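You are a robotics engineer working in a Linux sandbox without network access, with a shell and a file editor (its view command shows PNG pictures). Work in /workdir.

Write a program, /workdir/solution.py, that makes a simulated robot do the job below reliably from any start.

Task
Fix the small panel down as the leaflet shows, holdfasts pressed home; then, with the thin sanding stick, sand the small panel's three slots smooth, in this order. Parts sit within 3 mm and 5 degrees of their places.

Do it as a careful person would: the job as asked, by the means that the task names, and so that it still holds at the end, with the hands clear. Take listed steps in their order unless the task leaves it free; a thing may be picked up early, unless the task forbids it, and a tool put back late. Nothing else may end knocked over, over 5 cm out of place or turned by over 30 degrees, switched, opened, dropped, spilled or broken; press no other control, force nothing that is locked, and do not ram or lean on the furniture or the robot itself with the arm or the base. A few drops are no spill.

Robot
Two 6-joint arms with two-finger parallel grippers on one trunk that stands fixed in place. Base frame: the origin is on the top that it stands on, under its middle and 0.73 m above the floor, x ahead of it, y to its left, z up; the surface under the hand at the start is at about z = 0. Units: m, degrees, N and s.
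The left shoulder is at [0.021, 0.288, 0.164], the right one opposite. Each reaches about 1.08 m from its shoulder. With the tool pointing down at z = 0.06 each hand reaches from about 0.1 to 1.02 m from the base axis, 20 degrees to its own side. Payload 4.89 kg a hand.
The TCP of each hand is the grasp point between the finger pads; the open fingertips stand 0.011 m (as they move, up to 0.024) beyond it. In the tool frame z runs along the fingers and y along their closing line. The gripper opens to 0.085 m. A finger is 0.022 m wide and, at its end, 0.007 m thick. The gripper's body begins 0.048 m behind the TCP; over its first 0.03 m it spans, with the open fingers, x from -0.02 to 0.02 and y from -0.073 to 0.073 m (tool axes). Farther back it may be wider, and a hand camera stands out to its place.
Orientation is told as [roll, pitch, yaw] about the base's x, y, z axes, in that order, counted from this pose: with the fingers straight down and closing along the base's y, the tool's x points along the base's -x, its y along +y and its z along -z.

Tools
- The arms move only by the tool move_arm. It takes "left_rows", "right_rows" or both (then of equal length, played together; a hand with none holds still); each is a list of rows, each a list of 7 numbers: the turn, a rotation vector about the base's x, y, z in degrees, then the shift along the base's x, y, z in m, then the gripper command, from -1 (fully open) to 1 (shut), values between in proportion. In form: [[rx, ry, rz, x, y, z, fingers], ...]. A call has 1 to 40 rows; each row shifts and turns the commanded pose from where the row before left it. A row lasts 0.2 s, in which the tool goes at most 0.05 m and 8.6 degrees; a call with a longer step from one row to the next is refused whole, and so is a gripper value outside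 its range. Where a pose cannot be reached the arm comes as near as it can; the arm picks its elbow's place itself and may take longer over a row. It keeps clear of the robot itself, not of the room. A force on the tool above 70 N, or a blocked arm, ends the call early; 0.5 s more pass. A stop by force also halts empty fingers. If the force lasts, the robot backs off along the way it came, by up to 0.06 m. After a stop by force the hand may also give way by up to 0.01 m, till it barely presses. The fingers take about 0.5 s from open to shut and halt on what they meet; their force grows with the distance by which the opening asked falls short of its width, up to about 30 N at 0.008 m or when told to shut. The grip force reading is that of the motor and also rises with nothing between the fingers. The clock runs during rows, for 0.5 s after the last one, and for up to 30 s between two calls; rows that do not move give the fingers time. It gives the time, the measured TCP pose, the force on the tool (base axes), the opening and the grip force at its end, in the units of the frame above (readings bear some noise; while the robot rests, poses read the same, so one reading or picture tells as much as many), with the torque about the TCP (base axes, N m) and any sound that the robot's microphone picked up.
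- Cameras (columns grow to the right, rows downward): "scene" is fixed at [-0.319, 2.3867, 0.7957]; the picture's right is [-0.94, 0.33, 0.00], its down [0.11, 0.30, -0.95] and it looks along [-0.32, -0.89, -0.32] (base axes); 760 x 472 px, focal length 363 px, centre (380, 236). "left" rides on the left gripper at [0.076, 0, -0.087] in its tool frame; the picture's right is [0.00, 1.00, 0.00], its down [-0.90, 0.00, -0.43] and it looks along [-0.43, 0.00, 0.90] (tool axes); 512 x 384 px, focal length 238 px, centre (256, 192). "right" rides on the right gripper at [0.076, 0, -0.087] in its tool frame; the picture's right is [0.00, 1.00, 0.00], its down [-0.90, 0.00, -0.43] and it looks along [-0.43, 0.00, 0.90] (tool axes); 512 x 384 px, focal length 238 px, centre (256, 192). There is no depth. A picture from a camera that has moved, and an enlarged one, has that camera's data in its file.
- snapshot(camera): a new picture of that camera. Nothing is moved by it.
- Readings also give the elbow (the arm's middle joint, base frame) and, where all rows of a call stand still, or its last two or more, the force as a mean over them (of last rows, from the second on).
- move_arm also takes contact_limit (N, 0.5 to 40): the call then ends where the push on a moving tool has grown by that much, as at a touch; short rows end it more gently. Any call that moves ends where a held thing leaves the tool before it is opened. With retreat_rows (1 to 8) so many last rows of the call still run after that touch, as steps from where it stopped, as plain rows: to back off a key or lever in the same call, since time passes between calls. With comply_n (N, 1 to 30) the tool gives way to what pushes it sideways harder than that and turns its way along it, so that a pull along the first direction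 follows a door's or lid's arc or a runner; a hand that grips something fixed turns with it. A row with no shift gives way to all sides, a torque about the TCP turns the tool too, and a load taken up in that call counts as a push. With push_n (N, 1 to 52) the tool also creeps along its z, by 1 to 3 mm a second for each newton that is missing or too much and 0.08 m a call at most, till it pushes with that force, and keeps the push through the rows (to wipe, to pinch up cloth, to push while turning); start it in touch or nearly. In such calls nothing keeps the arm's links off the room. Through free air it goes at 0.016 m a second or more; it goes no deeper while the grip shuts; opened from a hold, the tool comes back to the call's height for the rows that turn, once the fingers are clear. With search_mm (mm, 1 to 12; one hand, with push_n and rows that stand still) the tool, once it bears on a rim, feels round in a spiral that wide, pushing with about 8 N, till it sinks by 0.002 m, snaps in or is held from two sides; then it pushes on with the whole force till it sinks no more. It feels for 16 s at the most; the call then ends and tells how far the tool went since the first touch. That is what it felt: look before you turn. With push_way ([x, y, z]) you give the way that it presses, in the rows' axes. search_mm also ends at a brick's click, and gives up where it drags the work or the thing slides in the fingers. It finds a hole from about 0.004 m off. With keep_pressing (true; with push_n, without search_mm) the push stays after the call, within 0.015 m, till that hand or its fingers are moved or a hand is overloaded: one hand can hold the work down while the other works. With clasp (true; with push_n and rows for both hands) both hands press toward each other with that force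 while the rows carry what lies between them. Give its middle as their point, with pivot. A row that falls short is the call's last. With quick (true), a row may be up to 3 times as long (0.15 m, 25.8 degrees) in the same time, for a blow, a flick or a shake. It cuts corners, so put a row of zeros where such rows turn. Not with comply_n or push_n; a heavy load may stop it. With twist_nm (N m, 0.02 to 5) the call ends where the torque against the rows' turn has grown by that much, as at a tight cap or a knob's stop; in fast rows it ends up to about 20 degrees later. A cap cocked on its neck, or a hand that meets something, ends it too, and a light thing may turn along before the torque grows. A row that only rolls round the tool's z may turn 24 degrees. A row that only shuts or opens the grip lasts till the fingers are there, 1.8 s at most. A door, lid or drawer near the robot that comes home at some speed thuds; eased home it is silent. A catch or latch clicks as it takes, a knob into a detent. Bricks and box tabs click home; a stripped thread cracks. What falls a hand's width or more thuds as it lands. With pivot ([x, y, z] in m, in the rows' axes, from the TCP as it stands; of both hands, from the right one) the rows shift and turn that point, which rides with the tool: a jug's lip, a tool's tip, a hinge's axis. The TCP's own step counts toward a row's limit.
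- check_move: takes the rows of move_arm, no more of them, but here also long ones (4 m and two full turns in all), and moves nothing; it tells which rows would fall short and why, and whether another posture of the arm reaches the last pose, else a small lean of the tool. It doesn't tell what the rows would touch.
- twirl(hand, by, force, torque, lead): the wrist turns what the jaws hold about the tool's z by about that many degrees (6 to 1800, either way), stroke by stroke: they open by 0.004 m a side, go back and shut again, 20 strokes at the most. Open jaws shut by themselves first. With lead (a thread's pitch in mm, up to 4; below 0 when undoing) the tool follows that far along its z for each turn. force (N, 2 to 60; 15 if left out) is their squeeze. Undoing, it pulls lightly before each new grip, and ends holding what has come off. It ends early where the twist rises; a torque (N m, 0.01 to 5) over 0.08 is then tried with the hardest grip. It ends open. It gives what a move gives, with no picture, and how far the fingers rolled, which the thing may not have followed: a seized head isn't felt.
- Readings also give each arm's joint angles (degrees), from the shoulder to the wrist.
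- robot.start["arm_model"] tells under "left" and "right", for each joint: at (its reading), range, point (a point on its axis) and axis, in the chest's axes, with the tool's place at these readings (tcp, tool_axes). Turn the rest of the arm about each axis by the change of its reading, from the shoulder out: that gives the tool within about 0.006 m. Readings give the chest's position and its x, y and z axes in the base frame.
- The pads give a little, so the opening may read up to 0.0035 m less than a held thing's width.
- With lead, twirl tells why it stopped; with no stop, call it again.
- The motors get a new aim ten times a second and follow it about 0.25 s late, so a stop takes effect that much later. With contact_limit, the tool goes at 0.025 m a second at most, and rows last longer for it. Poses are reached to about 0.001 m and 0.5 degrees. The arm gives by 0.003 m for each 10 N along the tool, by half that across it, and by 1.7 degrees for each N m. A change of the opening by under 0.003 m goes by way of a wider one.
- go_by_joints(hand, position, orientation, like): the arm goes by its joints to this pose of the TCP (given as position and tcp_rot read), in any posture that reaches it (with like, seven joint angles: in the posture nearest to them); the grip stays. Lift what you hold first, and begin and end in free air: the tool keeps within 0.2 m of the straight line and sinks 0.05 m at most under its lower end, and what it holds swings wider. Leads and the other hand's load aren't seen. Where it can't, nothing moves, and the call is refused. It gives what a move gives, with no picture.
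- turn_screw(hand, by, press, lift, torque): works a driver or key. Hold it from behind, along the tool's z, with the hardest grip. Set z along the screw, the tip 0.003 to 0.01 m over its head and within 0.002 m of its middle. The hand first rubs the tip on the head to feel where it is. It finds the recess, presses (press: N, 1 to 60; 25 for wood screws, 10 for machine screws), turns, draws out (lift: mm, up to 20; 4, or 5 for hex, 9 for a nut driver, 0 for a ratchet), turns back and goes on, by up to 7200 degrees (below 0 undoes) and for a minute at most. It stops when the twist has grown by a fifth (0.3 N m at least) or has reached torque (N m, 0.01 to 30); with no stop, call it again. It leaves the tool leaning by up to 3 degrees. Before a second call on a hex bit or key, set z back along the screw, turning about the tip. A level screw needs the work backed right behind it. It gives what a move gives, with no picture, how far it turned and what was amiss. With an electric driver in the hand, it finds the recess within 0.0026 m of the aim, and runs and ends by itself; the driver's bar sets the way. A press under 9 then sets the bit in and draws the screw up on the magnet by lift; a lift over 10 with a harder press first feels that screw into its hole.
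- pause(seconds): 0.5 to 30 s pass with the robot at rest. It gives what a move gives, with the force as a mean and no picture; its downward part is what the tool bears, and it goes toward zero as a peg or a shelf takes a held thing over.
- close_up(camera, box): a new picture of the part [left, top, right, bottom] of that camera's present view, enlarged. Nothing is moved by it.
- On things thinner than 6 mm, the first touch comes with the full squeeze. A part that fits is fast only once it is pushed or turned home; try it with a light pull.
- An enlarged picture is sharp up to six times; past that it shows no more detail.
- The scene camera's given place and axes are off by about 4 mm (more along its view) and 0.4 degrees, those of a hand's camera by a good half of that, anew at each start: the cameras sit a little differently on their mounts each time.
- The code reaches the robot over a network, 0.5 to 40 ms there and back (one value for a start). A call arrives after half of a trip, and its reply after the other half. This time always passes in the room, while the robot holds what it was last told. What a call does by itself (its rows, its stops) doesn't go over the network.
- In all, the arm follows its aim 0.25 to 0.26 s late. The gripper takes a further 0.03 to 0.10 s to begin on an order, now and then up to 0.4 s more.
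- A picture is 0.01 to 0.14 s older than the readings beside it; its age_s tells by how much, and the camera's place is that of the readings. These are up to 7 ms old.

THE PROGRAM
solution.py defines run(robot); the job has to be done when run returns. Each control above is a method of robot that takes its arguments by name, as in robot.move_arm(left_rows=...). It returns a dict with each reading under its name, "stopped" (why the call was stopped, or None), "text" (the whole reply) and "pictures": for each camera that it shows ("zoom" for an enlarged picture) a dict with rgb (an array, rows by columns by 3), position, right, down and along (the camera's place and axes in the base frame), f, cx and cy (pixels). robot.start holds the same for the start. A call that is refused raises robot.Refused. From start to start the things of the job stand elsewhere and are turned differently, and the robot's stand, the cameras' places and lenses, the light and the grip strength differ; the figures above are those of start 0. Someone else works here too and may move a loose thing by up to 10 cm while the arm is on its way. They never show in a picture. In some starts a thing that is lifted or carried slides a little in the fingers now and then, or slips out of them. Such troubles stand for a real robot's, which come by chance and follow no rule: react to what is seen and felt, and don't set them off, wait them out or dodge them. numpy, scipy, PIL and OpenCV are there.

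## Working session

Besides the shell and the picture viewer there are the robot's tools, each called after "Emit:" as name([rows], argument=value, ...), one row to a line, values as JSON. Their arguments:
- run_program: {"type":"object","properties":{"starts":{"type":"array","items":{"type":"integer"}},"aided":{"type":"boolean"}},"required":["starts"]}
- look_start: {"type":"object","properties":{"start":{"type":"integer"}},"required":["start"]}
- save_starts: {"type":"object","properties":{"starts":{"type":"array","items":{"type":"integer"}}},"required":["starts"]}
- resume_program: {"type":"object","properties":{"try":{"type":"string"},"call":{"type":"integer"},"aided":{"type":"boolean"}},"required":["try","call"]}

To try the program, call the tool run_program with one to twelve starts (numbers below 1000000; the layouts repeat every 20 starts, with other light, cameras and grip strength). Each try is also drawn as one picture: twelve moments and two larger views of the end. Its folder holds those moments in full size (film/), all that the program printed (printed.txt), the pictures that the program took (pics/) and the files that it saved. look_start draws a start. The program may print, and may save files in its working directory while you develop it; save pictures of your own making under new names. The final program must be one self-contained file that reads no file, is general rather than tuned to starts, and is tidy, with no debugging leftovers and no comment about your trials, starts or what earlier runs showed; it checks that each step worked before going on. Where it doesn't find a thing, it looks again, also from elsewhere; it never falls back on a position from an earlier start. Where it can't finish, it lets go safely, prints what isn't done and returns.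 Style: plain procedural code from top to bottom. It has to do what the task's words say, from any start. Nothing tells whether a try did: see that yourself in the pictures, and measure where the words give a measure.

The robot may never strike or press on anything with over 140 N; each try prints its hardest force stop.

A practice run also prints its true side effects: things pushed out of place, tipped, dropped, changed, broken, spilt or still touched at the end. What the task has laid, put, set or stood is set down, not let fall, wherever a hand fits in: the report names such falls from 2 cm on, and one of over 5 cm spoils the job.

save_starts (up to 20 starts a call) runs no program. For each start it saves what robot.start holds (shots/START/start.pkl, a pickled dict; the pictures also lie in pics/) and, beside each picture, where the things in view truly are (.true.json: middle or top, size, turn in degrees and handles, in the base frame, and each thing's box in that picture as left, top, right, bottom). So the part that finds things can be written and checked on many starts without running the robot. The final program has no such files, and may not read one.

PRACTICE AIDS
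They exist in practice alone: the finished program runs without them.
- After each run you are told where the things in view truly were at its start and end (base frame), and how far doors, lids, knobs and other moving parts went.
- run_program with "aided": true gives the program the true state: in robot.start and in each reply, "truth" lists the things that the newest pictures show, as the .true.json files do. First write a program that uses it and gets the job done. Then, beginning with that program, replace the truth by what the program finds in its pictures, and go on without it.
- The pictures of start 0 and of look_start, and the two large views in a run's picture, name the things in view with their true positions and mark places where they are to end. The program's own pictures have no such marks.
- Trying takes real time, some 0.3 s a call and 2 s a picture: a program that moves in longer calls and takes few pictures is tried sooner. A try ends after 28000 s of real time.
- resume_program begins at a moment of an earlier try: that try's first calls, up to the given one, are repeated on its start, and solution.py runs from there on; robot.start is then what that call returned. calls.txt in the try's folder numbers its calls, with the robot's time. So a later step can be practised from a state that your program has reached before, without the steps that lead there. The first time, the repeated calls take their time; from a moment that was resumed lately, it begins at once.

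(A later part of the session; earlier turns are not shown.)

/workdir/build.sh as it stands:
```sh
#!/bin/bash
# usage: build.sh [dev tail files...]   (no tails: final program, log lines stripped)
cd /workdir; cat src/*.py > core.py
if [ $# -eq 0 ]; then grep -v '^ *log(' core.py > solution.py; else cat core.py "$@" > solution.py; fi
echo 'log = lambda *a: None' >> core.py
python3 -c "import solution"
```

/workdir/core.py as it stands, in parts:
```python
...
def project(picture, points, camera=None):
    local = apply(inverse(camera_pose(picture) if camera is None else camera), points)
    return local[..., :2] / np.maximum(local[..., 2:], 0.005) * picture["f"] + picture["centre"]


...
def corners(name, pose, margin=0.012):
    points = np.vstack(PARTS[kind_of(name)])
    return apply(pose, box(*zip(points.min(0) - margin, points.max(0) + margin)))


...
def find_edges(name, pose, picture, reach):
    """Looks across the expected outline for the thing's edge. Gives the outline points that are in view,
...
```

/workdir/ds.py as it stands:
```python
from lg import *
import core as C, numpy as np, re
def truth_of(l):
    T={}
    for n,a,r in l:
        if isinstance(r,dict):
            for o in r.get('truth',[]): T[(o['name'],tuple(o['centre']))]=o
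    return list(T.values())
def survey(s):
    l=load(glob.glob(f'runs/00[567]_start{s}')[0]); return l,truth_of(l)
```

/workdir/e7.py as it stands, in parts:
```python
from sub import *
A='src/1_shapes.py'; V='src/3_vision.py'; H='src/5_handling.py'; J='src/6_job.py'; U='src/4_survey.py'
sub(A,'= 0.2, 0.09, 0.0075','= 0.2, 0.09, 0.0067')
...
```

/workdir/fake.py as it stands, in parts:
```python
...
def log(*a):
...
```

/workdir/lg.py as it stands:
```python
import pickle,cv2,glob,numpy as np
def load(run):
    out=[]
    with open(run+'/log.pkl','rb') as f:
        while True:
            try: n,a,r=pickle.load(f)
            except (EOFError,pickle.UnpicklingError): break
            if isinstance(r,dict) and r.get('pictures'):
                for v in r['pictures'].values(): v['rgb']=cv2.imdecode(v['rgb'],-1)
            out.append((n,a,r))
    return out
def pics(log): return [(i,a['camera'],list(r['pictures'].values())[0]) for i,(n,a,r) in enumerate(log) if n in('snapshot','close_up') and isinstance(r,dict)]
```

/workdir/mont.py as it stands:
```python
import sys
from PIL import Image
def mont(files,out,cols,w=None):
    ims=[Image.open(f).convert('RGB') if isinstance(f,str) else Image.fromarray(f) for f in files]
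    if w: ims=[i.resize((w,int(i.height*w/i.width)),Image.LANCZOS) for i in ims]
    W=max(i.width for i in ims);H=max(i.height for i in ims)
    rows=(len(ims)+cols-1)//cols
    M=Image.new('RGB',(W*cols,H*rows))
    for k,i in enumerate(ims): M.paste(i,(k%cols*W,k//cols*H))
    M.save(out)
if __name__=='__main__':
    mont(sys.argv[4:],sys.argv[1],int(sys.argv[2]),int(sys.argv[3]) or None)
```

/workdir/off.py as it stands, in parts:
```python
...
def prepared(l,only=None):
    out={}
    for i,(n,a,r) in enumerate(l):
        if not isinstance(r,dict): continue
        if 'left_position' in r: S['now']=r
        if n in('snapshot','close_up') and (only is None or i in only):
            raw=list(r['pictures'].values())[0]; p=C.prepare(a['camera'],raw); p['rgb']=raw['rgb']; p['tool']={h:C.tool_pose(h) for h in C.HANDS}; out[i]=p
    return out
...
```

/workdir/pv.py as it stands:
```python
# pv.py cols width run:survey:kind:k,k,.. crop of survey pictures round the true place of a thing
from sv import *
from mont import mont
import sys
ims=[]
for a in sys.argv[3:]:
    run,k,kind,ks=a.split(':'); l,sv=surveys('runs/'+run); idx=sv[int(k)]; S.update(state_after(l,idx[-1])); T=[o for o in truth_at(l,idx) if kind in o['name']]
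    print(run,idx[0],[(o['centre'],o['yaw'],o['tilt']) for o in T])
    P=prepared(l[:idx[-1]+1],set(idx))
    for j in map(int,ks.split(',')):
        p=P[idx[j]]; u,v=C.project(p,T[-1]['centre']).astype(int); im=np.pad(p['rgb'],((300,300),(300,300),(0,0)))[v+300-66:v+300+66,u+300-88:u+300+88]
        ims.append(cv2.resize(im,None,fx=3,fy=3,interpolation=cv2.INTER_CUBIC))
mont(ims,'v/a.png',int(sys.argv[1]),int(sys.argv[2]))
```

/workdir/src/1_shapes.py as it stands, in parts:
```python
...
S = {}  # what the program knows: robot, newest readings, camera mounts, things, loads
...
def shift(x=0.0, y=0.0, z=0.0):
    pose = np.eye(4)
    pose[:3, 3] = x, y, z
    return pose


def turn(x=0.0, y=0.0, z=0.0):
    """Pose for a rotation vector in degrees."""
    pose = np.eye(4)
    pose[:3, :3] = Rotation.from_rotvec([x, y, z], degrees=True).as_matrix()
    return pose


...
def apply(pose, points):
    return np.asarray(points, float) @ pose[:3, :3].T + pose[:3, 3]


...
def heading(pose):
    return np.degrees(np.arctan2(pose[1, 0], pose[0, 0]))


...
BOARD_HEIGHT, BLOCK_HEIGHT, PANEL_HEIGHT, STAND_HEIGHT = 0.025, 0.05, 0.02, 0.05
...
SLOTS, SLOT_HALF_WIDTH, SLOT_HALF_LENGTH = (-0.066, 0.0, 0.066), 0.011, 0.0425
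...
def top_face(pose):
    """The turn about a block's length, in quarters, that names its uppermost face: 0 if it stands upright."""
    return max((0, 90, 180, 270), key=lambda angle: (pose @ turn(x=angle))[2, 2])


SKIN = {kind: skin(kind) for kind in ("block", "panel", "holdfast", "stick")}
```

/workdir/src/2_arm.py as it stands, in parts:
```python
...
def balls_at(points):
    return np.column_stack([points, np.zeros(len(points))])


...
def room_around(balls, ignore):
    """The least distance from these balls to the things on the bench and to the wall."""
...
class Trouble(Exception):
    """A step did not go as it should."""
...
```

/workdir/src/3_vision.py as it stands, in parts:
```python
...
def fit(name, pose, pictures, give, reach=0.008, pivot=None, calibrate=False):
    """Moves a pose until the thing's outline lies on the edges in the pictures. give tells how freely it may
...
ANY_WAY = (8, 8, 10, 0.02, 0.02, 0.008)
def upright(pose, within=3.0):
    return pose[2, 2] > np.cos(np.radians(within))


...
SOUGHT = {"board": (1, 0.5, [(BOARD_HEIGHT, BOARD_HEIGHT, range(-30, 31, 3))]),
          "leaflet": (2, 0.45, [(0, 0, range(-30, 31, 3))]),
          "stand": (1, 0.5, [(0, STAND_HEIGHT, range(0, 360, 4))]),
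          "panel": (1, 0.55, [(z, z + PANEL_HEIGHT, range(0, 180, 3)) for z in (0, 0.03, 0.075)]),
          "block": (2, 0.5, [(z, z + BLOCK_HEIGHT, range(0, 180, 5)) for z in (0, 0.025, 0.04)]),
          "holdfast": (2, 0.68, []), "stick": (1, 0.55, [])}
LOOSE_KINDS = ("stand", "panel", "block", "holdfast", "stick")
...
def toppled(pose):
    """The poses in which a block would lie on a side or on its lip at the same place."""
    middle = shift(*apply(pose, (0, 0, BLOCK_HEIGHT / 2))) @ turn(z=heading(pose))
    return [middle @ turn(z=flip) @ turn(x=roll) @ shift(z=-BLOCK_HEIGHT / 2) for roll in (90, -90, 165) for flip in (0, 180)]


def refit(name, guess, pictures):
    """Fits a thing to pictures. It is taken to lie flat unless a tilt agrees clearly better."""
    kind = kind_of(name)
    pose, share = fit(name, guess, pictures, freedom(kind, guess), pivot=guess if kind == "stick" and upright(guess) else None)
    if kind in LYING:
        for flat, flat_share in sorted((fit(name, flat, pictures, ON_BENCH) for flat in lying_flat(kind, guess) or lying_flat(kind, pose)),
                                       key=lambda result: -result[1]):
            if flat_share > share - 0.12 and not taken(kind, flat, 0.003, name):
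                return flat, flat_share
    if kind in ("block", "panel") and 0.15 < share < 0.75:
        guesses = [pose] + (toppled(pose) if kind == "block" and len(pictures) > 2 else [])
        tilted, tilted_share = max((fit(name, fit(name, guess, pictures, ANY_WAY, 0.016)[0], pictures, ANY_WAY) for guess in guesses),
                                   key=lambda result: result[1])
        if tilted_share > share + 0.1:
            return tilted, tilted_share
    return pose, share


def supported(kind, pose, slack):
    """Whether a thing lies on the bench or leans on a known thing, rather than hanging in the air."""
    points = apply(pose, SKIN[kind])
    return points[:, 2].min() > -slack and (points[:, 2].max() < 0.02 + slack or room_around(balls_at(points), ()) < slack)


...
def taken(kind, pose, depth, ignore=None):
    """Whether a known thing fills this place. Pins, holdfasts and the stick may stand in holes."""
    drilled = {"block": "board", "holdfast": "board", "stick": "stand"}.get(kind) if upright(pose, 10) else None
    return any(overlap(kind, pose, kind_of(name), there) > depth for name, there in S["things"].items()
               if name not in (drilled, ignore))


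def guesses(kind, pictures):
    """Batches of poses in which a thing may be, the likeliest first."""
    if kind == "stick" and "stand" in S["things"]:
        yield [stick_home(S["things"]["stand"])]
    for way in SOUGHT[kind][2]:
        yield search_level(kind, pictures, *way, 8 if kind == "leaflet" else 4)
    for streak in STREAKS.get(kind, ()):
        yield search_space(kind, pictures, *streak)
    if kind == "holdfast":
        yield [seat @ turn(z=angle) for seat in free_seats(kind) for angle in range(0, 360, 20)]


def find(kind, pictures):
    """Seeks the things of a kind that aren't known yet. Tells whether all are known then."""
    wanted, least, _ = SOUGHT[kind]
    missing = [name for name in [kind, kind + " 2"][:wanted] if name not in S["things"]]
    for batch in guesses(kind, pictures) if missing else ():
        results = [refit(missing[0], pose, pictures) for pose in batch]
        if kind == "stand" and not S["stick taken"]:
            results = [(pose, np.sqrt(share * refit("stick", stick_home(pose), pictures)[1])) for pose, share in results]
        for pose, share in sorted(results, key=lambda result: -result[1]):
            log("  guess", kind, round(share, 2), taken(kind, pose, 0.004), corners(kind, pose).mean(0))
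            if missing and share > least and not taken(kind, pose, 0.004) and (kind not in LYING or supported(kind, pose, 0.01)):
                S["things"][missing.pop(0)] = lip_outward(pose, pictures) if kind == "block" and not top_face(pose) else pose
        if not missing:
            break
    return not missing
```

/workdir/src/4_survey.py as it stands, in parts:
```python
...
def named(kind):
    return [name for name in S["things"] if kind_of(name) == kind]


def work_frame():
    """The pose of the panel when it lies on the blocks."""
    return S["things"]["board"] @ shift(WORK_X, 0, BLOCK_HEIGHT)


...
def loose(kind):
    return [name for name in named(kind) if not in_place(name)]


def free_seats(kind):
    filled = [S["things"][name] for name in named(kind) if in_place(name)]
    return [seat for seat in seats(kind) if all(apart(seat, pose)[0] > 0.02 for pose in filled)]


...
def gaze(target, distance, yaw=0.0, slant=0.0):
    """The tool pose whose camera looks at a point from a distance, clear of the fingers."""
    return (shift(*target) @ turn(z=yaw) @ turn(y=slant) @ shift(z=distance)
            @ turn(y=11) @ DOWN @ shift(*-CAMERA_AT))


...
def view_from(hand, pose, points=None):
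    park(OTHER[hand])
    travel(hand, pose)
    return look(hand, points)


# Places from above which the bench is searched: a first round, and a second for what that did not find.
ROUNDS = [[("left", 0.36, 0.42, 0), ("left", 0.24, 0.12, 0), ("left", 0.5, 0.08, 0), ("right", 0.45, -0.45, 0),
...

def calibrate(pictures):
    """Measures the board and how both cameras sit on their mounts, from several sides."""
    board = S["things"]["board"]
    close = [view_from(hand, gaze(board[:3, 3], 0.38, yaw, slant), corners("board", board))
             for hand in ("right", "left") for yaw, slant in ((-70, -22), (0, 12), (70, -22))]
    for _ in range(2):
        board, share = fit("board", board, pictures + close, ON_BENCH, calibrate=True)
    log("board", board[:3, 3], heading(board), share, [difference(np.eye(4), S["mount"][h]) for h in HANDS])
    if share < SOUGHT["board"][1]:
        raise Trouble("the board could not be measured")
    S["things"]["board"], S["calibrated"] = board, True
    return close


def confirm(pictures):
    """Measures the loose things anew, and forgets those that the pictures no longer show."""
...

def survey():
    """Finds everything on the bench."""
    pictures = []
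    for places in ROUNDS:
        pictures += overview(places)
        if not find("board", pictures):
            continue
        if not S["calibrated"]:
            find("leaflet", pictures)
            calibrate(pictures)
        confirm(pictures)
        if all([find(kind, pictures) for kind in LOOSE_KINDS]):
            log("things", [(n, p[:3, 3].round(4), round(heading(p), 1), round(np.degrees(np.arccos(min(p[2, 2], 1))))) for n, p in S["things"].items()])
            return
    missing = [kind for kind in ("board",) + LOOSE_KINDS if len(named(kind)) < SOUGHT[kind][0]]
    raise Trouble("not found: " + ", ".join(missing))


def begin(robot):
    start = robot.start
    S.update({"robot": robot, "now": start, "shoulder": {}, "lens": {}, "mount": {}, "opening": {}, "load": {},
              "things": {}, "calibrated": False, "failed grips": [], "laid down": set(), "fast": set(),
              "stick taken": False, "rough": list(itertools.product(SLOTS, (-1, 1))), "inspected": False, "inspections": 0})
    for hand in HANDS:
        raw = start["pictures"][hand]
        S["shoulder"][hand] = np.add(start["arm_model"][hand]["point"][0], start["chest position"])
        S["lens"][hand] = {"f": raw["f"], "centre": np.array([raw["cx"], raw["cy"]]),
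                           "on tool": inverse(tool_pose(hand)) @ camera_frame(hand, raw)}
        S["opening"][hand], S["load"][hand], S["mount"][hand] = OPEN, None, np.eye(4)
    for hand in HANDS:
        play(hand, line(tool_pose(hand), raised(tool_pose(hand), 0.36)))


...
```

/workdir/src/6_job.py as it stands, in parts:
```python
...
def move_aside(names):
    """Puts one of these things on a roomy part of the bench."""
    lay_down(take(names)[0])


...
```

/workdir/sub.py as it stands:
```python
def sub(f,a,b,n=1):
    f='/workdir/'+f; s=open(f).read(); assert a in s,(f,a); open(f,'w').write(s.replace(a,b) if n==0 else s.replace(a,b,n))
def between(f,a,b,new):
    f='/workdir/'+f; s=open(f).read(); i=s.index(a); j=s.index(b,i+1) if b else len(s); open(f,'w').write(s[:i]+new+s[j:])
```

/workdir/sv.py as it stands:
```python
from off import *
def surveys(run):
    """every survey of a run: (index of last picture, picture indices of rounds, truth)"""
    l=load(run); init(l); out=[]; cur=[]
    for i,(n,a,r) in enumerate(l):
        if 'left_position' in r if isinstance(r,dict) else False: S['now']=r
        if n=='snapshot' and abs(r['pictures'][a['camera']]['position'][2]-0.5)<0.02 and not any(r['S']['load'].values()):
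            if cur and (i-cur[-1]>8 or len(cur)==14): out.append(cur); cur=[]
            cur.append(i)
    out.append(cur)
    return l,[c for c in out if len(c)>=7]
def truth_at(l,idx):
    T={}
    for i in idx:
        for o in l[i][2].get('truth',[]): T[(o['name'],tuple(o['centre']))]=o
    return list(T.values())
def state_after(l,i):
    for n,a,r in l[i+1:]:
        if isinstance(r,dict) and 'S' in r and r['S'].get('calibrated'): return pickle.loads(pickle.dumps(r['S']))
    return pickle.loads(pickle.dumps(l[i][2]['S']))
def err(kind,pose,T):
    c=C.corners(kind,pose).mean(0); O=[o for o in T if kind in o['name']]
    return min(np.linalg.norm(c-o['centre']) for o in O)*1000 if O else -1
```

```bash
cd /workdir && (python3 th.py 020_start16 3000 | head -60)
```

```text
49 STEP  set_part, block,
54 check  block 0.91 [ 0.0006, -0.0001, 0.0089], [ 0.0002, -0.0003, -0. ]
77 pushed  [ 0.4196, 0.2583, -0.0183], [-0.0003, 0. , -0.0006]
81 check  block 0.79 [ 0.0003, -0.0002, 0.0563], [ 0.0001, -0.0004, 0. ]
81 STEP  set_part, block,
84 check  block 2 0.0 [0., 0., 0.], [0., 0., 0.]
84 TROUBLE  the block is not where it was
113 SEEN ['block 265,156,25 h0 t0', 'block 2 265,155,26 h0 t1'] TRUE [('block', [265, 156, 57], 90.0, 0)]
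113 STEP  set_part, panel,
118 check  panel 0.87 [ 0.0028, -0.0018, -0.0801], [ 0.0002, -0.0006, 0. ]
135 pushed  [ 3.6489, -0.2181, 0.0642], [-0.0004, -0.0001, -0.0087]
139 check  panel 0.06 [0.0011, 0.0011, 0.2689], [-0.0011, -0.002 , -0. ]
139 TROUBLE  the panel is not where it was
166 SEEN ['panel 265,48,63 h0 t8'] TRUE [('panel', [265, 46, 73], 90.0, 9)]
166 STEP  set_part, panel,
171 check  panel 0.81 [0.2902, 0.1921, 0.0718], [-0.0002, -0.0007, -0.0003]
194 pushed  [1.1398, 0.1026, 0.0366], [ 0.0009, -0.002 , -0.0027]
198 check  panel 0.11 [0.0013, 0.0005, 0.1864], [ 0.0002, 0.005 , -0. ]
198 TROUBLE  the panel is not where it was
225 SEEN [] TRUE [('panel', [267, 45, 72], 90.0, 9)]
225 STEP  set_part, panel,
230 check  panel 0.81 [ 0.417 , -0.0945, -0.0448], [-0.0002, -0.0008, 0.0001]
251 pushed  [ 1.5663, 0.0669, -0.198 ], [-0.0004, 0.0007, -0.0032]
255 check  panel 0.46 [0.0017, 0.0009, 0.0402], [0.0004, 0.0017, 0. ]
255 STEP  set_holdfast, 
263 check  holdfast 0.96 [-0.0004, 0.0004, -0.0842], [ 0.0003, 0.0011, -0. ]
320 check  holdfast 0.98 [-0.3965, 0.206 , 1.064 ], [-0.0006, -0.0014, 0.0039]
336 check  holdfast 0.97 [0.0063, 0.1076, 1.2015], [-0.0005, 0.0005, 0.0041]
353 check  holdfast 0.98 [-0.6093, 0.3076, 1.4672], [-0.0007, -0.0023, 0.0037]
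373 TROUBLE  the holdfast does not hold fast
402 SEEN ['holdfast 367,146,9 h0 t0'] TRUE [('panel', [265, 48, 73], 90.0, 9), ('holdf', [344, 146, 71], -89.0, 1)]
402 STEP  move_aside, [holdfast],
410 check  holdfast 0.95 [ 0.0182, -0.5853, 0.0573], [ 0.0011, 0.0002, -0.0013]
428 STEP  set_part, panel,
431 check  panel 0.81 [ 0.1898, -0.1456, -0.0204], [-0.0005, -0.0002, -0.0002]
454 pushed  [ 1.4708, -0.0833, 0.0809], [ 0.0005, 0.0009, -0.0024]
458 check  panel 0.56 [3.4972, 0.3006, 0.0224], [ 0.0006, 0.0014, -0.0032]
458 TROUBLE  the panel does not sit in its place
485 SEEN ['holdfast 370,267,6 h151 t90'] TRUE [('panel', [266, 48, 73], 90.0, 9), ('holdf', [420, 310, 9], -28.0, 90)]
485 STEP  set_part, panel,
490 check  panel 0.81 [ 0.2952, -0.1894, -0.0823], [-0.0002, -0.0007, -0.0005]
512 pushed  [ 1.2635, -0.2415, 0.0279], [ 0.0008, 0.0007, -0.0023]
516 check  panel 0.57 [3.954 , 0.4527, 0.0231], [ 0.0009, 0.0012, -0.0028]
516 TROUBLE  the panel does not sit in its place
543 SEEN [] TRUE []
543 STEP  set_part, panel,
548 check  panel 0.78 [ 0.216 , -0.0381, 0.0009], [-0.0002, -0.0007, -0.0003]
571 pushed  [ 0.983 , -0.0882, -0.0752], [ 0.0006, 0.0005, -0.0021]
575 check  panel 0.57 [ 3.064 , 0.448 , -0.0669], [ 0.0008, 0.002 , -0.003 ]
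575 TROUBLE  the panel does not sit in its place
602 SEEN [] TRUE []
602 STEP  set_part, panel,
607 check  panel 0.8 [0.292 , 0.1002, 0.0796], [-0.0005, -0.0005, -0.0005]
630 pushed  [ 1.3049, -0.1013, 0.1919], [ 0.0013, 0.0001, -0.0025]
634 check  panel 0.57 [4.0654, 1.1045, 0.286 ], [ 0.0009, 0.0001, -0.0032]
634 TROUBLE  the panel does not sit in its place
661 SEEN [] TRUE [('panel', [267, 47, 73], 90.0, 9)]
661 STEP  set_part, panel,
666 check  panel 0.82 [ 0.2291, -0.2354, -0.0057], [-0.0002, -0.0005, -0.0003]
683 pushed  [ 1.2335, -0.2906, 0.0529], [ 0.0001, -0.0004, -0.0027]
```

```bash
cd /workdir && (python3 th.py 020_start16 3000 | grep -n "not found\|DROP" | head -10; python3 th.py 020_start10 3000 | grep -n "not found\|DROP" | head -10); cat > t23.py <<'EOF'
from sv import *
import sys
for run in sys.argv[1:]:
    l,sv=surveys('runs/'+run)
    for k,idx in enumerate(sv[:30]):
        T=truth_at(l,idx)
        print(run,k,idx[0],len(idx),[(o['name'][-8:],np.round(np.array(o['centre'])*1000).astype(int).tolist(),o['tilt']) for o in T if any(w in o['name'] for w in ('holdf','stick'))])
EOF
python3 t23.py 020_start16 020_start10
```

```text
94:1023 DROP  holdfast [0.4145 0.1412 0.0984]
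95:1025 TROUBLE  the right hand did not get through: DROPPED
96:1077 TROUBLE  not found: holdfast
97:1125 TROUBLE  not found: holdfast
98:1173 TROUBLE  not found: holdfast
99:1221 TROUBLE  not found: holdfast
100:1269 TROUBLE  not found: holdfast
101:1317 TROUBLE  not found: holdfast
102:1365 TROUBLE  not found: holdfast
103:1413 TROUBLE  not found: holdfast
15:165 DROP  panel [0.3761 0.3537 0.1116]
16:168 TROUBLE  the left hand did not get through: DROPPED
24:271 DROP  holdfast [ 0.3419 -0.1606 0.114 ]
25:273 TROUBLE  the left hand did not get through: DROPPED
36:473 DROP  holdfast [ 0.4333 -0.0297 0.1132]
37:475 TROUBLE  the left hand did not get through: DROPPED
46:602 DROP  stick [ 0.4288 -0.0908 0.1512]
47:604 TROUBLE  the right hand did not get through: DROPPED
51:715 DROP  stick [ 0.4127 -0.0994 0.123 ]
52:717 TROUBLE  the right hand did not get through: DROPPED
020_start16 0 9 7 [('holdfast', [448, 1, 9], 90), ('holdfast', [515, -389, 9], 90), ('ng stick', [403, -171, 108], 90)]
020_start16 1 93 7 [('holdfast', [448, 1, 9], 90), ('holdfast', [515, -389, 9], 90), ('ng stick', [403, -171, 108], 90)]
020_start16 2 146 7 [('holdfast', [448, 1, 9], 90), ('holdfast', [515, -389, 9], 90), ('ng stick', [403, -171, 108], 90)]
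020_start16 3 205 7 [('holdfast', [448, 1, 9], 90), ('holdfast', [515, -389, 9], 90), ('ng stick', [403, -171, 108], 90)]
020_start16 4 382 7 [('holdfast', [448, 1, 9], 90), ('holdfast', [344, 146, 71], 1), ('ng stick', [403, -171, 108], 90)]
020_start16 5 465 7 [('holdfast', [448, 1, 9], 90), ('holdfast', [420, 310, 9], 90), ('ng stick', [403, -171, 108], 90)]
020_start16 6 523 7 [('holdfast', [448, 1, 9], 90), ('holdfast', [420, 310, 9], 90), ('ng stick', [403, -171, 108], 90)]
020_start16 7 582 7 [('holdfast', [448, 1, 9], 90), ('holdfast', [420, 310, 9], 90), ('ng stick', [403, -171, 108], 90)]
020_start16 8 641 7 [('holdfast', [448, 1, 9], 90), ('holdfast', [420, 310, 9], 90), ('ng stick', [403, -171, 108], 90)]
020_start16 9 694 7 [('holdfast', [448, 1, 9], 90), ('holdfast', [420, 310, 9], 90), ('ng stick', [403, -171, 108], 90)]
020_start16 10 752 7 [('holdfast', [448, 1, 9], 90), ('holdfast', [420, 310, 9], 90), ('ng stick', [403, -171, 108], 90)]
020_start16 11 811 7 [('holdfast', [448, 1, 9], 90), ('holdfast', [420, 310, 9], 90), ('ng stick', [403, -171, 108], 90)]
020_start16 12 869 7 [('holdfast', [448, 1, 9], 90), ('holdfast', [420, 310, 9], 90), ('ng stick', [403, -171, 108], 90)]
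020_start16 13 928 7 [('holdfast', [448, 1, 9], 90), ('holdfast', [420, 310, 9], 90), ('ng stick', [403, -171, 108], 90)]
020_start16 14 1034 14 [('holdfast', [448, 1, 9], 90), ('holdfast', [447, 54, 25], 99), ('ng stick', [403, -171, 108], 90)]
020_start16 15 1082 14 [('holdfast', [448, 1, 9], 90), ('holdfast', [447, 54, 25], 99), ('ng stick', [403, -171, 108], 90)]
020_start16 16 1130 14 [('holdfast', [448, 1, 9], 90), ('holdfast', [447, 54, 25], 99), ('ng stick', [403, -171, 108], 90)]
020_start16 17 1178 14 [('holdfast', [448, 1, 9], 90), ('holdfast', [447, 54, 25], 99), ('ng stick', [403, -171, 108], 90)]
020_start16 18 1226 14 [('holdfast', [448, 1, 9], 90), ('holdfast', [447, 54, 25], 99), ('ng stick', [403, -171, 108], 90)]
020_start16 19 1274 14 [('holdfast', [448, 1, 9], 90), ('holdfast', [447, 54, 25], 99), ('ng stick', [403, -171, 108], 90)]
020_start16 20 1322 14 [('holdfast', [448, 1, 9], 90), ('holdfast', [447, 54, 25], 99), ('ng stick', [403, -171, 108], 90)]
020_start16 21 1370 14 [('holdfast', [448, 1, 9], 90), ('holdfast', [447, 54, 25], 99), ('ng stick', [403, -171, 108], 90)]
020_start16 22 1418 14 [('holdfast', [448, 1, 9], 90), ('holdfast', [447, 54, 25], 99), ('ng stick', [403, -171, 108], 90)]
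020_start16 23 1466 14 [('holdfast', [448, 1, 9], 90), ('holdfast', [447, 54, 25], 99), ('ng stick', [403, -171, 108], 90)]
020_start16 24 1514 14 [('holdfast', [448, 1, 9], 90), ('holdfast', [447, 54, 25], 99), ('ng stick', [403, -171, 108], 90)]
020_start10 0 9 7 [('holdfast', [456, -410, 9], 90), ('holdfast', [604, -216, 9], 90), ('ng stick', [454, -154, 108], 90)]
020_start10 1 97 7 [('holdfast', [456, -410, 9], 90), ('holdfast', [604, -216, 9], 90), ('ng stick', [454, -154, 108], 90)]
020_start10 2 175 7 [('holdfast', [456, -410, 9], 90), ('holdfast', [604, -216, 9], 90), ('ng stick', [454, -154, 108], 90)]
020_start10 3 280 7 [('holdfast', [353, -121, 9], 90), ('holdfast', [604, -216, 9], 90), ('ng stick', [455, -155, 108], 90)]
020_start10 4 482 7 [('holdfast', [385, -25, 78], 19), ('holdfast', [394, 196, 67], 0), ('ng stick', [455, -155, 108], 90)]
020_start10 5 611 7 [('holdfast', [394, -2, 67], 0), ('holdfast', [394, 196, 67], 0), ('ng stick', [426, -93, 100], 90)]
020_start10 6 724 7 [('holdfast', [394, -2, 67], 0), ('holdfast', [394, 196, 67], 0), ('ng stick', [490, -37, 9], 90)]
020_start10 7 759 7 [('holdfast', [394, -2, 67], 0), ('holdfast', [394, 196, 67], 0), ('ng stick', [490, -37, 9], 90)]
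```

```bash
cd /workdir && python3 pv.py 4 1400 020_start10:5:stick:1,2,3,4,5,6 020_start16:14:holdfast:1,2,5,6,8,11
```

```text
020_start10 611 [([0.426, -0.093, 0.1], -139.0, 90)]
020_start16 1034 [([0.448, 0.001, 0.009], -127.0, 90), ([0.447, 0.054, 0.025], -118.0, 99)]
```

View /workdir/v/a.png

```text
read_image /workdir/v/a.png failed: ret.returncode=1, ret.stderr=b'convert: the picture is 5600x3150 pixels; each side may be at most 4096\n'
```

```bash
cd /workdir && python3 pv.py 4 400 020_start10:5:stick:1,2,3,4,5,6 020_start16:14:holdfast:1,2,5,6,8,11
```

```text
020_start10 611 [([0.426, -0.093, 0.1], -139.0, 90)]
020_start16 1034 [([0.448, 0.001, 0.009], -127.0, 90), ([0.447, 0.054, 0.025], -118.0, 99)]
```

View /workdir/v/a.png

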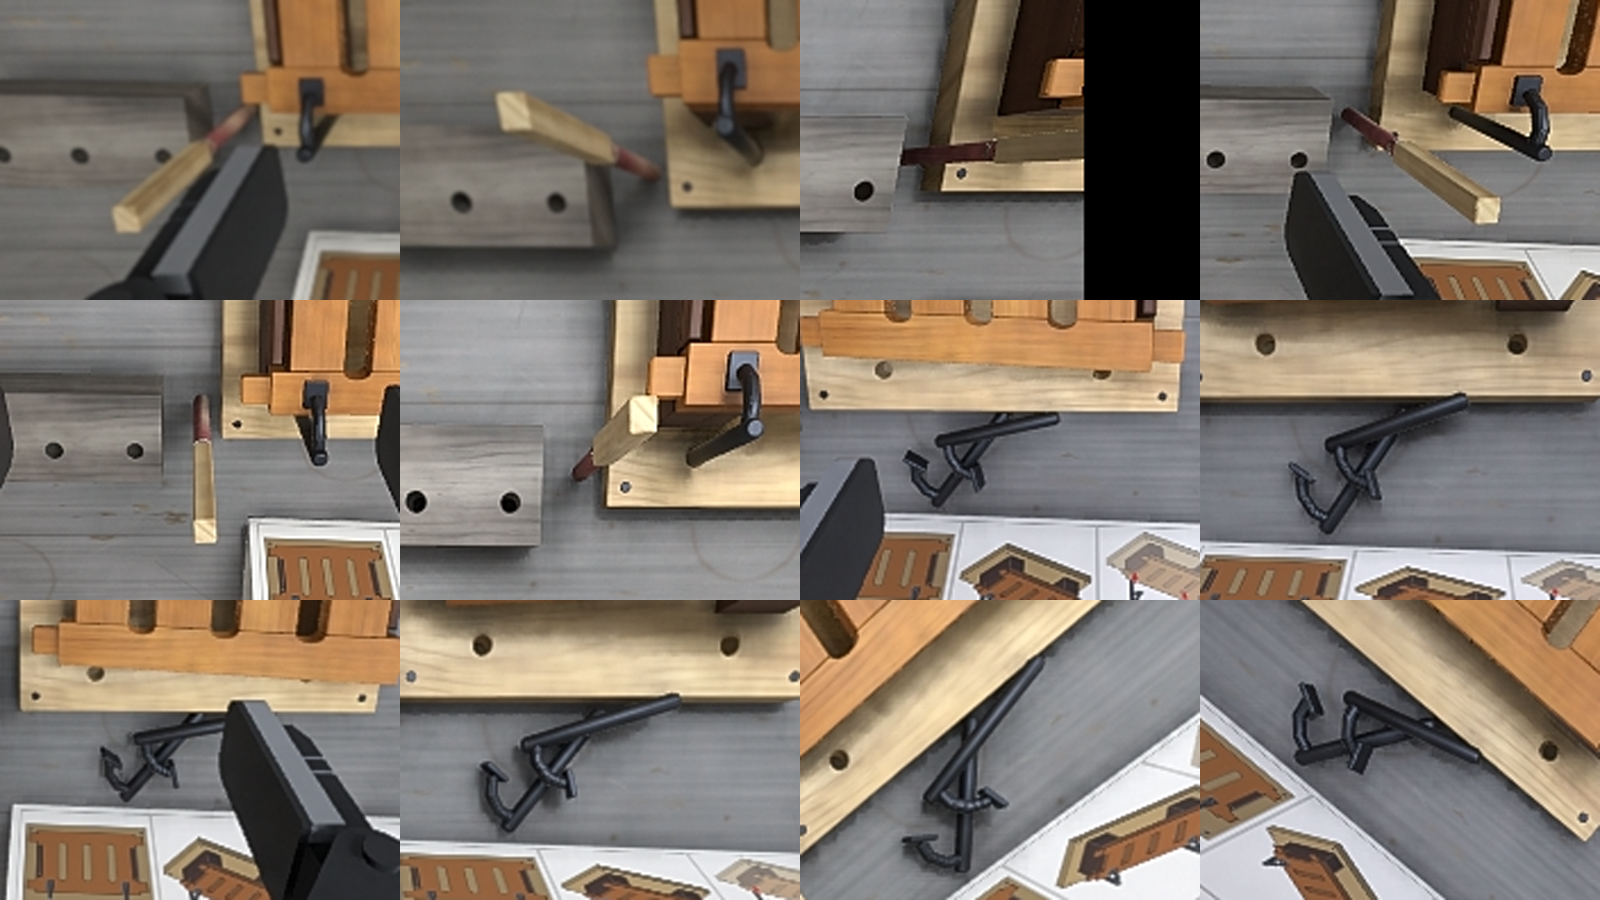

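```bash
cd /workdir && cat > e8.py <<'EOF'
from sub import *
V='src/3_vision.py'
sub(V,'''    """Whether a thing lies on the bench or leans on a known thing, rather than hanging in the air."""
    points = apply(pose, SKIN[kind])
    return points[:, 2].min() > -slack and (points[:, 2].max() < 0.02 + slack or room_around(balls_at(points), ()) < slack)
''','''    """Whether a thing lies or stands on the bench or leans on a known thing, rather than hanging in the air."""
    points = apply(pose, SKIN[kind])
    low, high = points[:, 2].min(), points[:, 2].max()
    return low > -slack and (high < 0.02 + slack or low < slack and upright(pose, 5) or room_around(balls_at(points), ()) < slack)
''')
EOF
python3 e8.py && ./build.sh dev/keep.py dev/rec.py && (python3 t22.py 020_start16:holdfast:14,15:14 020_start16:holdfast:14 & python3 t22.py 020_start10:stick:5 020_start7:stick:7,8 020_start4:stick:1,3; wait)
```

```text
020_start10 5 611 true [(90, 0.1)] found [('1', 0, 0)] 79@1 33T@58 33T@19 33T@32 32T@18 28T@45 12s
020_start16 14 1034 true [(90, 0.009), (99, 0.025)] found [('0', 90, 270)] 80@0 65@1 61T@20 50@115 49T@20 47T@29 37s
020_start7 7 632 true [(90, 0.104)] found [] 75T@1 44@17 43T@102 42T@99 38T@18 38T@64 23s
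020_start7 8 680 true [(90, 0.104)] found [] 74T@2 47T@99 40@23 40@83 38T@70 37T@67 24s
020_start16 15 1082 true [(90, 0.009), (99, 0.025)] found [('0', 90, 270)] 83@0 56@25 56T@20 55T@15 50T@22 48@113 41s
020_start4 1 386 true [(90, 0.125)] found [] 49@14 43@39 39@65 38T@47 35T@34 33T@19 21s
020_start16 14 1034 true [(90, 0.009), (99, 0.025)] found [('0', 90, 270)] 79@0 62@276 61@26 60T@20 55T@16 54@27 22s
020_start4 3 482 true [(90, 0.125)] found [] 45T@14 36@36 36@42 35T@41 34@33 32@70 22s
```

```bash
cd /workdir && python3 pv.py 4 400 020_start4:1:stick:1,2,5,6 020_start7:7:stick:1,2,5,6 020_start5:1:block:1,2,5,6
```

```text
020_start4 386 [([0.301, 0.061, 0.125], 143.0, 90)]
020_start7 632 [([0.266, 0.162, 0.104], -2.0, 90)]
020_start5 82 [([0.4, 0.322, 0.035], -97.0, 171), ([0.173, -0.287, 0.032], 54.0, 0)]
```

View /workdir/v/a.png

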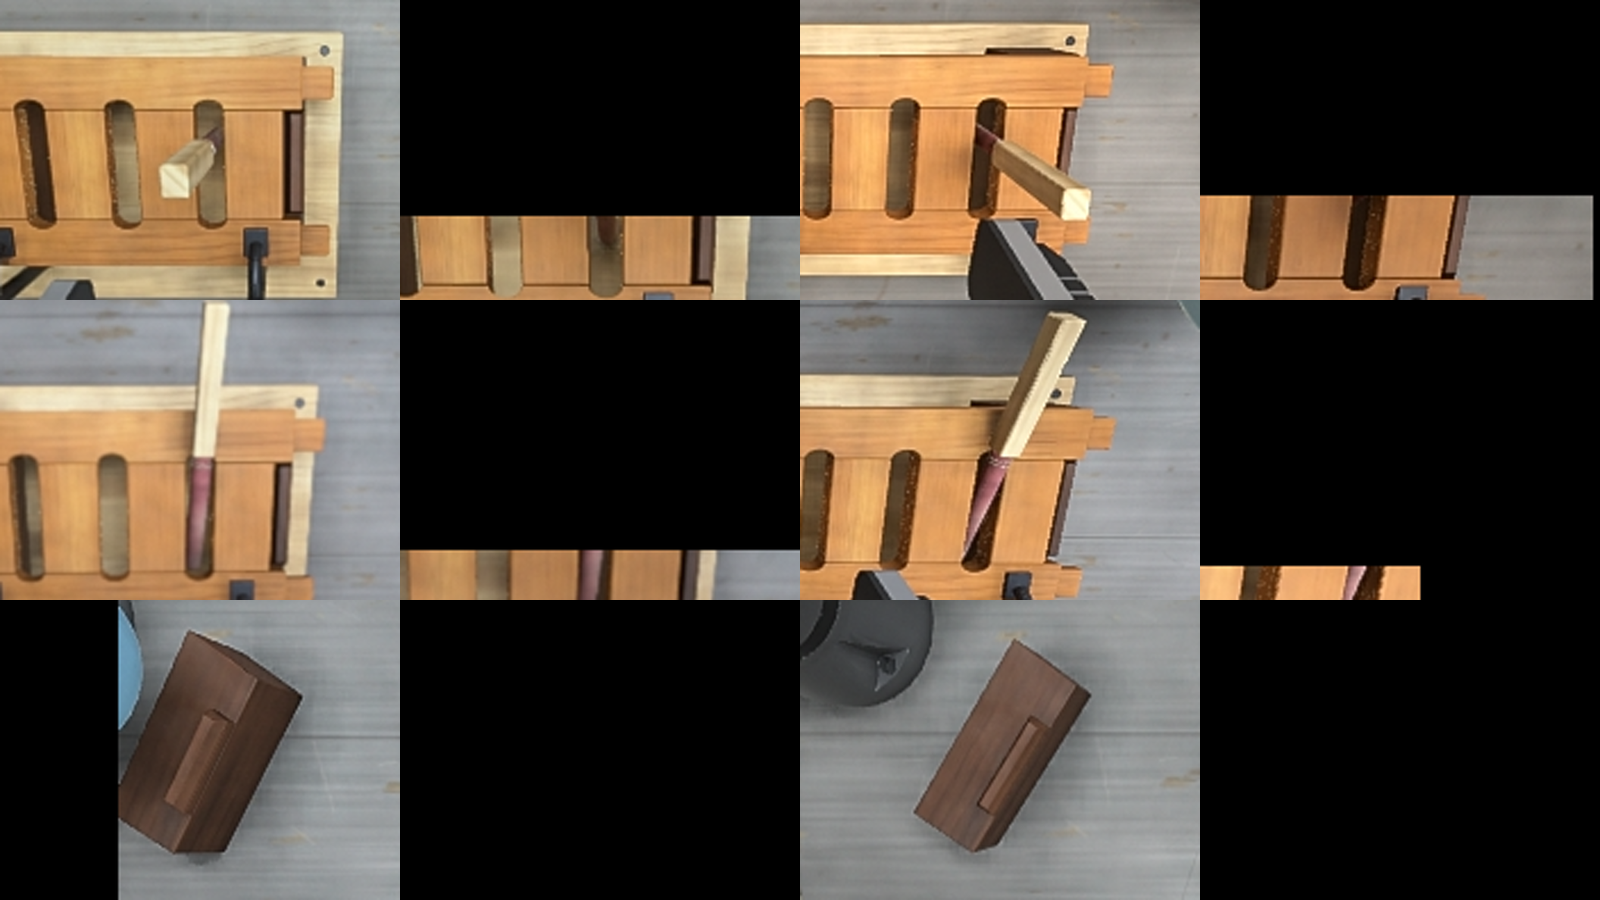

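```bash
cd /workdir && cat > e9.py <<'EOF'
from sub import *
V='src/3_vision.py'; U='src/4_survey.py'; J='src/6_job.py'
sub(V,'''def refit(name, guess, pictures):''','''def fit_tilted(name, guesses, pictures):
    """The best fit from several guesses, with the thing free to lie any way."""
    return max((fit(name, fit(name, guess, pictures, ANY_WAY, 0.016)[0], pictures, ANY_WAY) for guess in guesses),
               key=lambda result: result[1])


def refit(name, guess, pictures):''')
between(V,'''        guesses = [pose] + (toppled''','''        if tilted_share > share + 0.1''','''        may_topple = kind == "block" and len(pictures) > 2
        tilted, tilted_share = fit_tilted(name, [pose] + toppled(pose) * may_topple, pictures)
        if may_topple and tilted_share > max(share + 0.1, 0.6):
            tilted, tilted_share = fit_tilted(name, [tilted] + toppled(tilted), pictures)
''')
sub(V,'''    missing = [name for name in [kind, kind + " 2"][:wanted] if name not in S["things"]]
''','''    missing = [name for name in [kind, kind + " 2"][:wanted] if name not in S["things"]]
    slack = 0.009 if kind == "stick" else 0.004  # the stick may lean in a slot's round end, which the panel's shape leaves out
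''')
sub(V,'''share > least and not taken(kind, pose, 0.004) and''','''share > least and not taken(kind, pose, slack) and''')
sub(V,'''round(share, 2), taken(kind, pose, 0.004), corners''','''round(share, 2), taken(kind, pose, slack), corners''')
sub(V,'''    if kind == "holdfast":
        yield [seat @ turn(z=angle) for seat in free_seats(kind) for angle in range(0, 360, 20)]
''','''    if kind == "holdfast":
        yield [seat @ turn(z=angle) for seat in free_seats(kind) for angle in range(0, 360, 20)]
    if kind == "stick":
        yield [work_frame() @ shift(x, y, -BLOCK_HEIGHT) for x in np.linspace(-0.036, 0.036, 9) for y in SLOTS]
''')
between(U,'''# Places from above which''','''def calibrate(''','''# Places from above which the bench is searched: a first round, and a last for what no other has found.
FIRST_ROUND = [("left", 0.36, 0.42, 0), ("left", 0.24, 0.12, 0), ("left", 0.5, 0.08, 0), ("right", 0.45, -0.45, 0),
               ("right", 0.27, -0.33, 0), ("right", 0.19, -0.1, 0), ("right", 0.5, -0.17, 0)]
LAST_ROUND = [("right", 0.58, -0.33, 40), ("right", 0.36, -0.2, -40), ("right", 0.3, -0.55, -60), ("left", 0.17, 0.0, 0),
              ("left", 0.38, 0.2, 40), ("left", 0.55, 0.32, -40), ("left", 0.27, 0.5, 60)]


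def rounds():
    """Batches of pictures: the bench from above, the board from its sides, then the bench from other places."""
    yield [view_from(hand, gaze((x, y, 0), 0.5, yaw)) for hand, x, y, yaw in FIRST_ROUND]
    if "board" in S["things"]:
        yield [view_from(hand, gaze(work_frame()[:3, 3], 0.43, yaw, -22)) for hand in ("right", "left") for yaw in (-60, 60)]
    yield [view_from(hand, gaze((x, y, 0), 0.5, yaw)) for hand, x, y, yaw in LAST_ROUND]


''')
between(U,'''def survey():''','''def begin(''','''def survey():
    """Finds everything on the bench."""
    pictures = []
    for batch in rounds():
        pictures += batch
        if not find("board", pictures):
            continue
        if not S["calibrated"]:
            find("leaflet", pictures)
            calibrate(pictures)
        confirm(pictures)
        if all([find(kind, pictures) for kind in LOOSE_KINDS]):
            log("things", [(n, p[:3, 3].round(4), round(heading(p), 1), round(np.degrees(np.arccos(min(p[2, 2], 1))))) for n, p in S["things"].items()])
            return
    missing = [kind for kind in ("board",) + LOOSE_KINDS if len(named(kind)) < SOUGHT[kind][0]]
    untouched = [name for name in loose("holdfast") if name not in S["laid down"]] if missing == ["holdfast"] else []
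    if untouched:  # the two may lie across each other
        move_aside(untouched)
    raise Trouble("not found: " + ", ".join(missing))


''')
EOF
python3 e9.py && ./build.sh dev/keep.py dev/rec.py && grep -n "ROUNDS\|overview" *.py | grep -v "^core\|^solution\|^e[0-9]" ; (python3 t22.py 020_start5:block:1 020_start13:block:1 020_start1:block:1 020_start18:block:1,2 & python3 t22.py 020_start7:stick:7,8 020_start4:stick:1,3; wait); cat fake.py
```

```text
020_start5 1 82 true [(171, 0.035), (0, 0.032)] found [('10', 83, 90), ('0', 0, 0)] 82@10 79@0 50T@33 50T@36 14s
020_start7 7 632 true [(90, 0.104)] found [('1', 72, 270)] 75@1 44@17 43T@102 42T@99 38@18 38T@64 15s
020_start7 8 680 true [(90, 0.104)] found [('2', 72, 270)] 74@2 47@99 40@23 40@83 38T@70 37T@67 14s
020_start13 1 82 true [(0, 0.032), (90, 0.028)] found [('12', 178, 180), ('5', 0, 0)] 82@12 81@5 77T@1 37T@30 13s
020_start1 1 71 true [(0, 0.032), (0, 0.032)] found [('1', 0, 0), ('0', 0, 0)] 76@1 73@0 41T@35 32T@37 12s
020_start4 1 386 true [(90, 0.125)] found [('0', 0, 0)] 74@0 72@0 49@14 43@39 39@65 38T@47 29s
020_start18 1 81 true [(90, 0.053), (0, 0.032)] found [('1', 89, 270), ('13', 176, 180)] 97@1 97T@1 94@13 82T@0 24s
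020_start4 3 482 true [(90, 0.125)] found [('0', 0, 0)] 68@0 62@1 45T@14 36@36 36@42 35@41 30s
020_start18 2 125 true [(90, 0.053), (0, 0.032)] found [('0', 89, 270), ('0', 0, 0)] 96@0 96T@0 82@0 56T@21 17s
import os; os.environ['OMP_NUM_THREADS']='1'
from off import *
import sys, traceback
from scipy.spatial.transform import Rotation as R
start=load('runs/005_start0')[0][2]
class Fake:
    Refused=type('Refused',(Exception,),{})
    def __init__(s):
        s.start=start; s.now={k:v for k,v in start.items() if k.startswith(('left','right'))}; s.now.update(stopped=None,text=''); s.rows=0
    def check_move(s,**a): return ''
    def move_arm(s,**a):
        n=dict(s.now); n['stopped']=None
        for h in C.HANDS:
            for r in a.get(h+'_rows',[]):
                s.rows+=1
                assert np.linalg.norm(r[:3])<=8.6 and np.linalg.norm(r[3:6])<=0.05,r
                n[h+'_position']=np.add(n[h+'_position'],r[3:6])
                n[h+'_tcp_rot']=(R.from_rotvec(r[:3],degrees=True)*R.from_euler('xyz',n[h+'_tcp_rot'],degrees=True)).as_euler('xyz',degrees=True)
                n[h+'_grip_width']=max(0.0425*(1-r[6]),s.hold.get(h,0) if r[6]>0.99 else 0)
        s.now=n; return n
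    hold={}
C.look=lambda *a:None
C.fit=lambda name,pose,*a,**k:(pose,0.9)
C.fibres=lambda *a:0
sq=C.squeeze
def squeeze(h,n,p): Fake.hold[h]=C.WIDTH[C.kind_of(n)]; sq(h,n,p)
C.squeeze=squeeze
C.press_home=lambda *a:None
def press(hand,name):
    notes.append('P%.0f'%(1000*C.clearance(hand,S['things'][name]@C.HEAD_GRASP['holdfast'],0.036,[name]))); return True
C.holds_fast=press
g=C.guarded
def lower(hand,target,height,limit=0): C.line_up(hand,target); return 0
C.lower=lower
def guarded(hand,goal,limit=0,step=0):
    if S['load'][hand]:
        z=C.apply(goal@S['load'][hand][1],C.SKIN[C.kind_of(S['load'][hand][0])])[:,2].min()
        if z<0: goal=C.shift(z=-z)@goal
    else:
        b=C.gripper_balls(C.grip_width(hand)); z=(C.apply(goal,b[:,:3])[:,2]-b[:,3]).min()
        if z<0: r=g(hand,C.shift(z=-z)@goal); S['now']['stopped']='touch'; return r-z
    return g(hand,goal)
C.guarded=guarded
V='-v' in sys.argv
def log(*a):
    if V and a[0].strip(): print(*a)
    if a[0]=='STEP' and a[1]: notes.append('|'+a[1][0].replace('set_','')[:4])
    if a[0]=='grasp' and sys._getframe(2).f_code.co_name!='take': return
    if a[0]=='grasp' and a[1]: notes.append('%s%d/%.0f'%(a[1][1][0],np.degrees(np.arccos(min(1,-a[1][2][2]))),a[2]*1000))
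    if a[0]=='grasp' and not a[1]: notes.append('NONE')
    if a[0]=='travel' and a[4]<0.03: notes.append('m%d'%(a[4]*1000))
    if a[0]=='travel' and S['load'][a[1]] and a[8]>0.315: notes.append('^%d'%(a[8]*100))
    if a[0] in('slide','lay down'): notes.append(a[0].upper())
    if a[0]=='meeting': notes.append('M%d'%(a[1][2]*100))
    if a[0]=='watch' and abs(a[2][1])!=90: notes.append('w%d'%a[2][1])
C.log=log
for s in [int(a) for a in sys.argv[1:] if a[0]!='-']:
    notes=[]; t=time.time(); r=Fake(); C.begin(r)
    S['things']=pickle.load(open(f'v/things{s}.pkl','rb'))[0]; S['things']['stick']=C.stick_home(S['things']['stand'])
    try:
        for h in C.HANDS: C.park(h)
        C.work(); notes.append('OK')
    except C.Trouble as e: notes.append('TROUBLE '+str(e)+' in '+' '.join(f.name for f in traceback.extract_tb(e.__traceback__)[2:]))
    print(s,' '.join(notes),'%.0fs'%(time.time()-t),flush=True)
```

```bash
cd /workdir && cat off.py | head -60; cat > t24.py <<'EOF'
# t24.py run:k  overlay found blocks
import os; os.environ['OMP_NUM_THREADS']='1'
from sv import *
from mont import mont
import sys
D=[]; C.log=lambda *a:D.append(a)
ims=[]
for a in sys.argv[1:]:
    run,k=a.split(':'); k=int(k); l,sv=surveys('runs/'+run)
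    idx=sv[k]; S.update(pickle.loads(pickle.dumps(l[idx[0]][2]['S']))); P=list(prepared(l[:idx[-1]+1],set(idx[:7])).values()); T=truth_at(l,idx)
    S['load']={h:None for h in C.HANDS}
    for m in C.named('block'): del S['things'][m]
    C.find('block',P)
    print([(o['centre'],o['yaw'],o['tilt']) for o in T if 'block' in o['name']])
    for m in C.named('block'):
        pose=S['things'][m]
        if err('block',pose,T)<4: continue
        print(m,C.corners(m,pose).mean(0),C.top_face(pose))
        n=0
        for p in P:
            pts,nr,ed,clear,sc=C.find_edges(m,pose,p,0.0025)
            if len(pts)<15: continue
            px=C.project(p,C.apply(pose,pts)); u,v=C.project(p,C.corners(m,pose).mean(0)).astype(int)
            im=np.pad(p['rgb'],((300,300),(300,300),(0,0)))[v+300-60:v+300+60,u+300-80:u+300+80]
            im=cv2.resize((255*(im/255)**0.6).astype(np.uint8),None,fx=4,fy=4,interpolation=cv2.INTER_CUBIC)
            for q,e,c in zip(px,ed,clear):
                good=c and np.linalg.norm(q-e)<1.2
                cv2.circle(im,tuple(((q-[u-80,v-60]+0.5)*4).astype(int).tolist()),2,(0,255,0) if good else (255,0,0),-1)
            ims.append(im); n+=1
        print(n,'views')
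mont(ims,'v/a.png',4,400)
EOF
python3 t24.py 020_start18:1 020_start5:1 020_start13:1
```

```text
from lg import *
import core as C, numpy as np, time
from ds import truth_of
from core import S
np.set_printoptions(precision=4,suppress=True,linewidth=200)
def init(l):
    st=l[0][2]
    S.update({'stick taken':False,'load':{h:None for h in C.HANDS}},now=st,things={},opening={h:C.OPEN for h in C.HANDS},mount={h:np.eye(4) for h in C.HANDS})
    S["shoulder"]={h:np.add(st["arm_model"][h]["point"][0],st["chest position"]) for h in C.HANDS}
def prepared(l,only=None):
    out={}
    for i,(n,a,r) in enumerate(l):
        if not isinstance(r,dict): continue
        if 'left_position' in r: S['now']=r
        if n in('snapshot','close_up') and (only is None or i in only):
            raw=list(r['pictures'].values())[0]; p=C.prepare(a['camera'],raw); p['rgb']=raw['rgb']; p['tool']={h:C.tool_pose(h) for h in C.HANDS}; out[i]=p
    return out
def draw(p,items,k=2,reach=0.0025,mask=True):
    im=p['rgb'].copy()
    if mask: im[p['free']<0.99]=(im[p['free']<0.99]*0.7+[0,0,70]).astype(np.uint8)
    im=cv2.resize(im,None,fx=k,fy=k,interpolation=cv2.INTER_CUBIC)
    for kind,pose in items:
        pts,n,e,cl,sc=C.find_edges(kind,pose,p,reach)
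        if not len(pts): continue
        uv=C.project(p,C.apply(pose,pts))
        for a,b,c in zip(uv,e,cl):
            a=tuple(np.rint((a+.5)*k-.5).astype(int)); b=tuple(np.rint((b+.5)*k-.5).astype(int))
            if c: cv2.line(im,a,b,(255,255,0),1)
            cv2.circle(im,a,1,(0,255,0) if c else (255,0,0),-1)
    return im
def survey(s):
    l=load(glob.glob(f'runs/00[567]_start{s}')[0]); init(l); return list(prepared(l).values()),truth_of(l)
def mounts_from(run):
    import re
    t=[x for x in open(run+'/dev.txt') if '] board' in x][0]
    a=[np.array(eval(m)) for m in re.findall(r'array\((\[[^]]*\])\)',t)]
    S['mount']={h:C.shift(*a[2*k+1])@C.turn(*a[2*k]) for k,h in enumerate(C.HANDS)}
def at(l,i,*more):
    """state as of picture call i; gives prepared pictures"""
    if 'S' in l[i][2]: S.update(pickle.loads(pickle.dumps(l[i][2]['S'])))
    return list(prepared(l[:max((i,)+more)+1],{i,*more}).values())
[([0.363, 0.139, 0.053], 26.0, 90), ([0.115, -0.199, 0.032], 35.0, 0)]
block 2 [ 0.1147 -0.1998  0.0189] 180
3 views
[([0.4, 0.322, 0.035], -97.0, 171), ([0.173, -0.287, 0.032], 54.0, 0)]
block [0.4012 0.3279 0.0442] 90
4 views
[([0.26, -0.258, 0.032], -89.0, 0), ([0.332, -0.383, 0.028], -52.0, 90)]
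block [ 0.2594 -0.2587  0.0193] 180
6 views
block 2 [ 0.3285 -0.3822  0.032 ] 0
6 views
```

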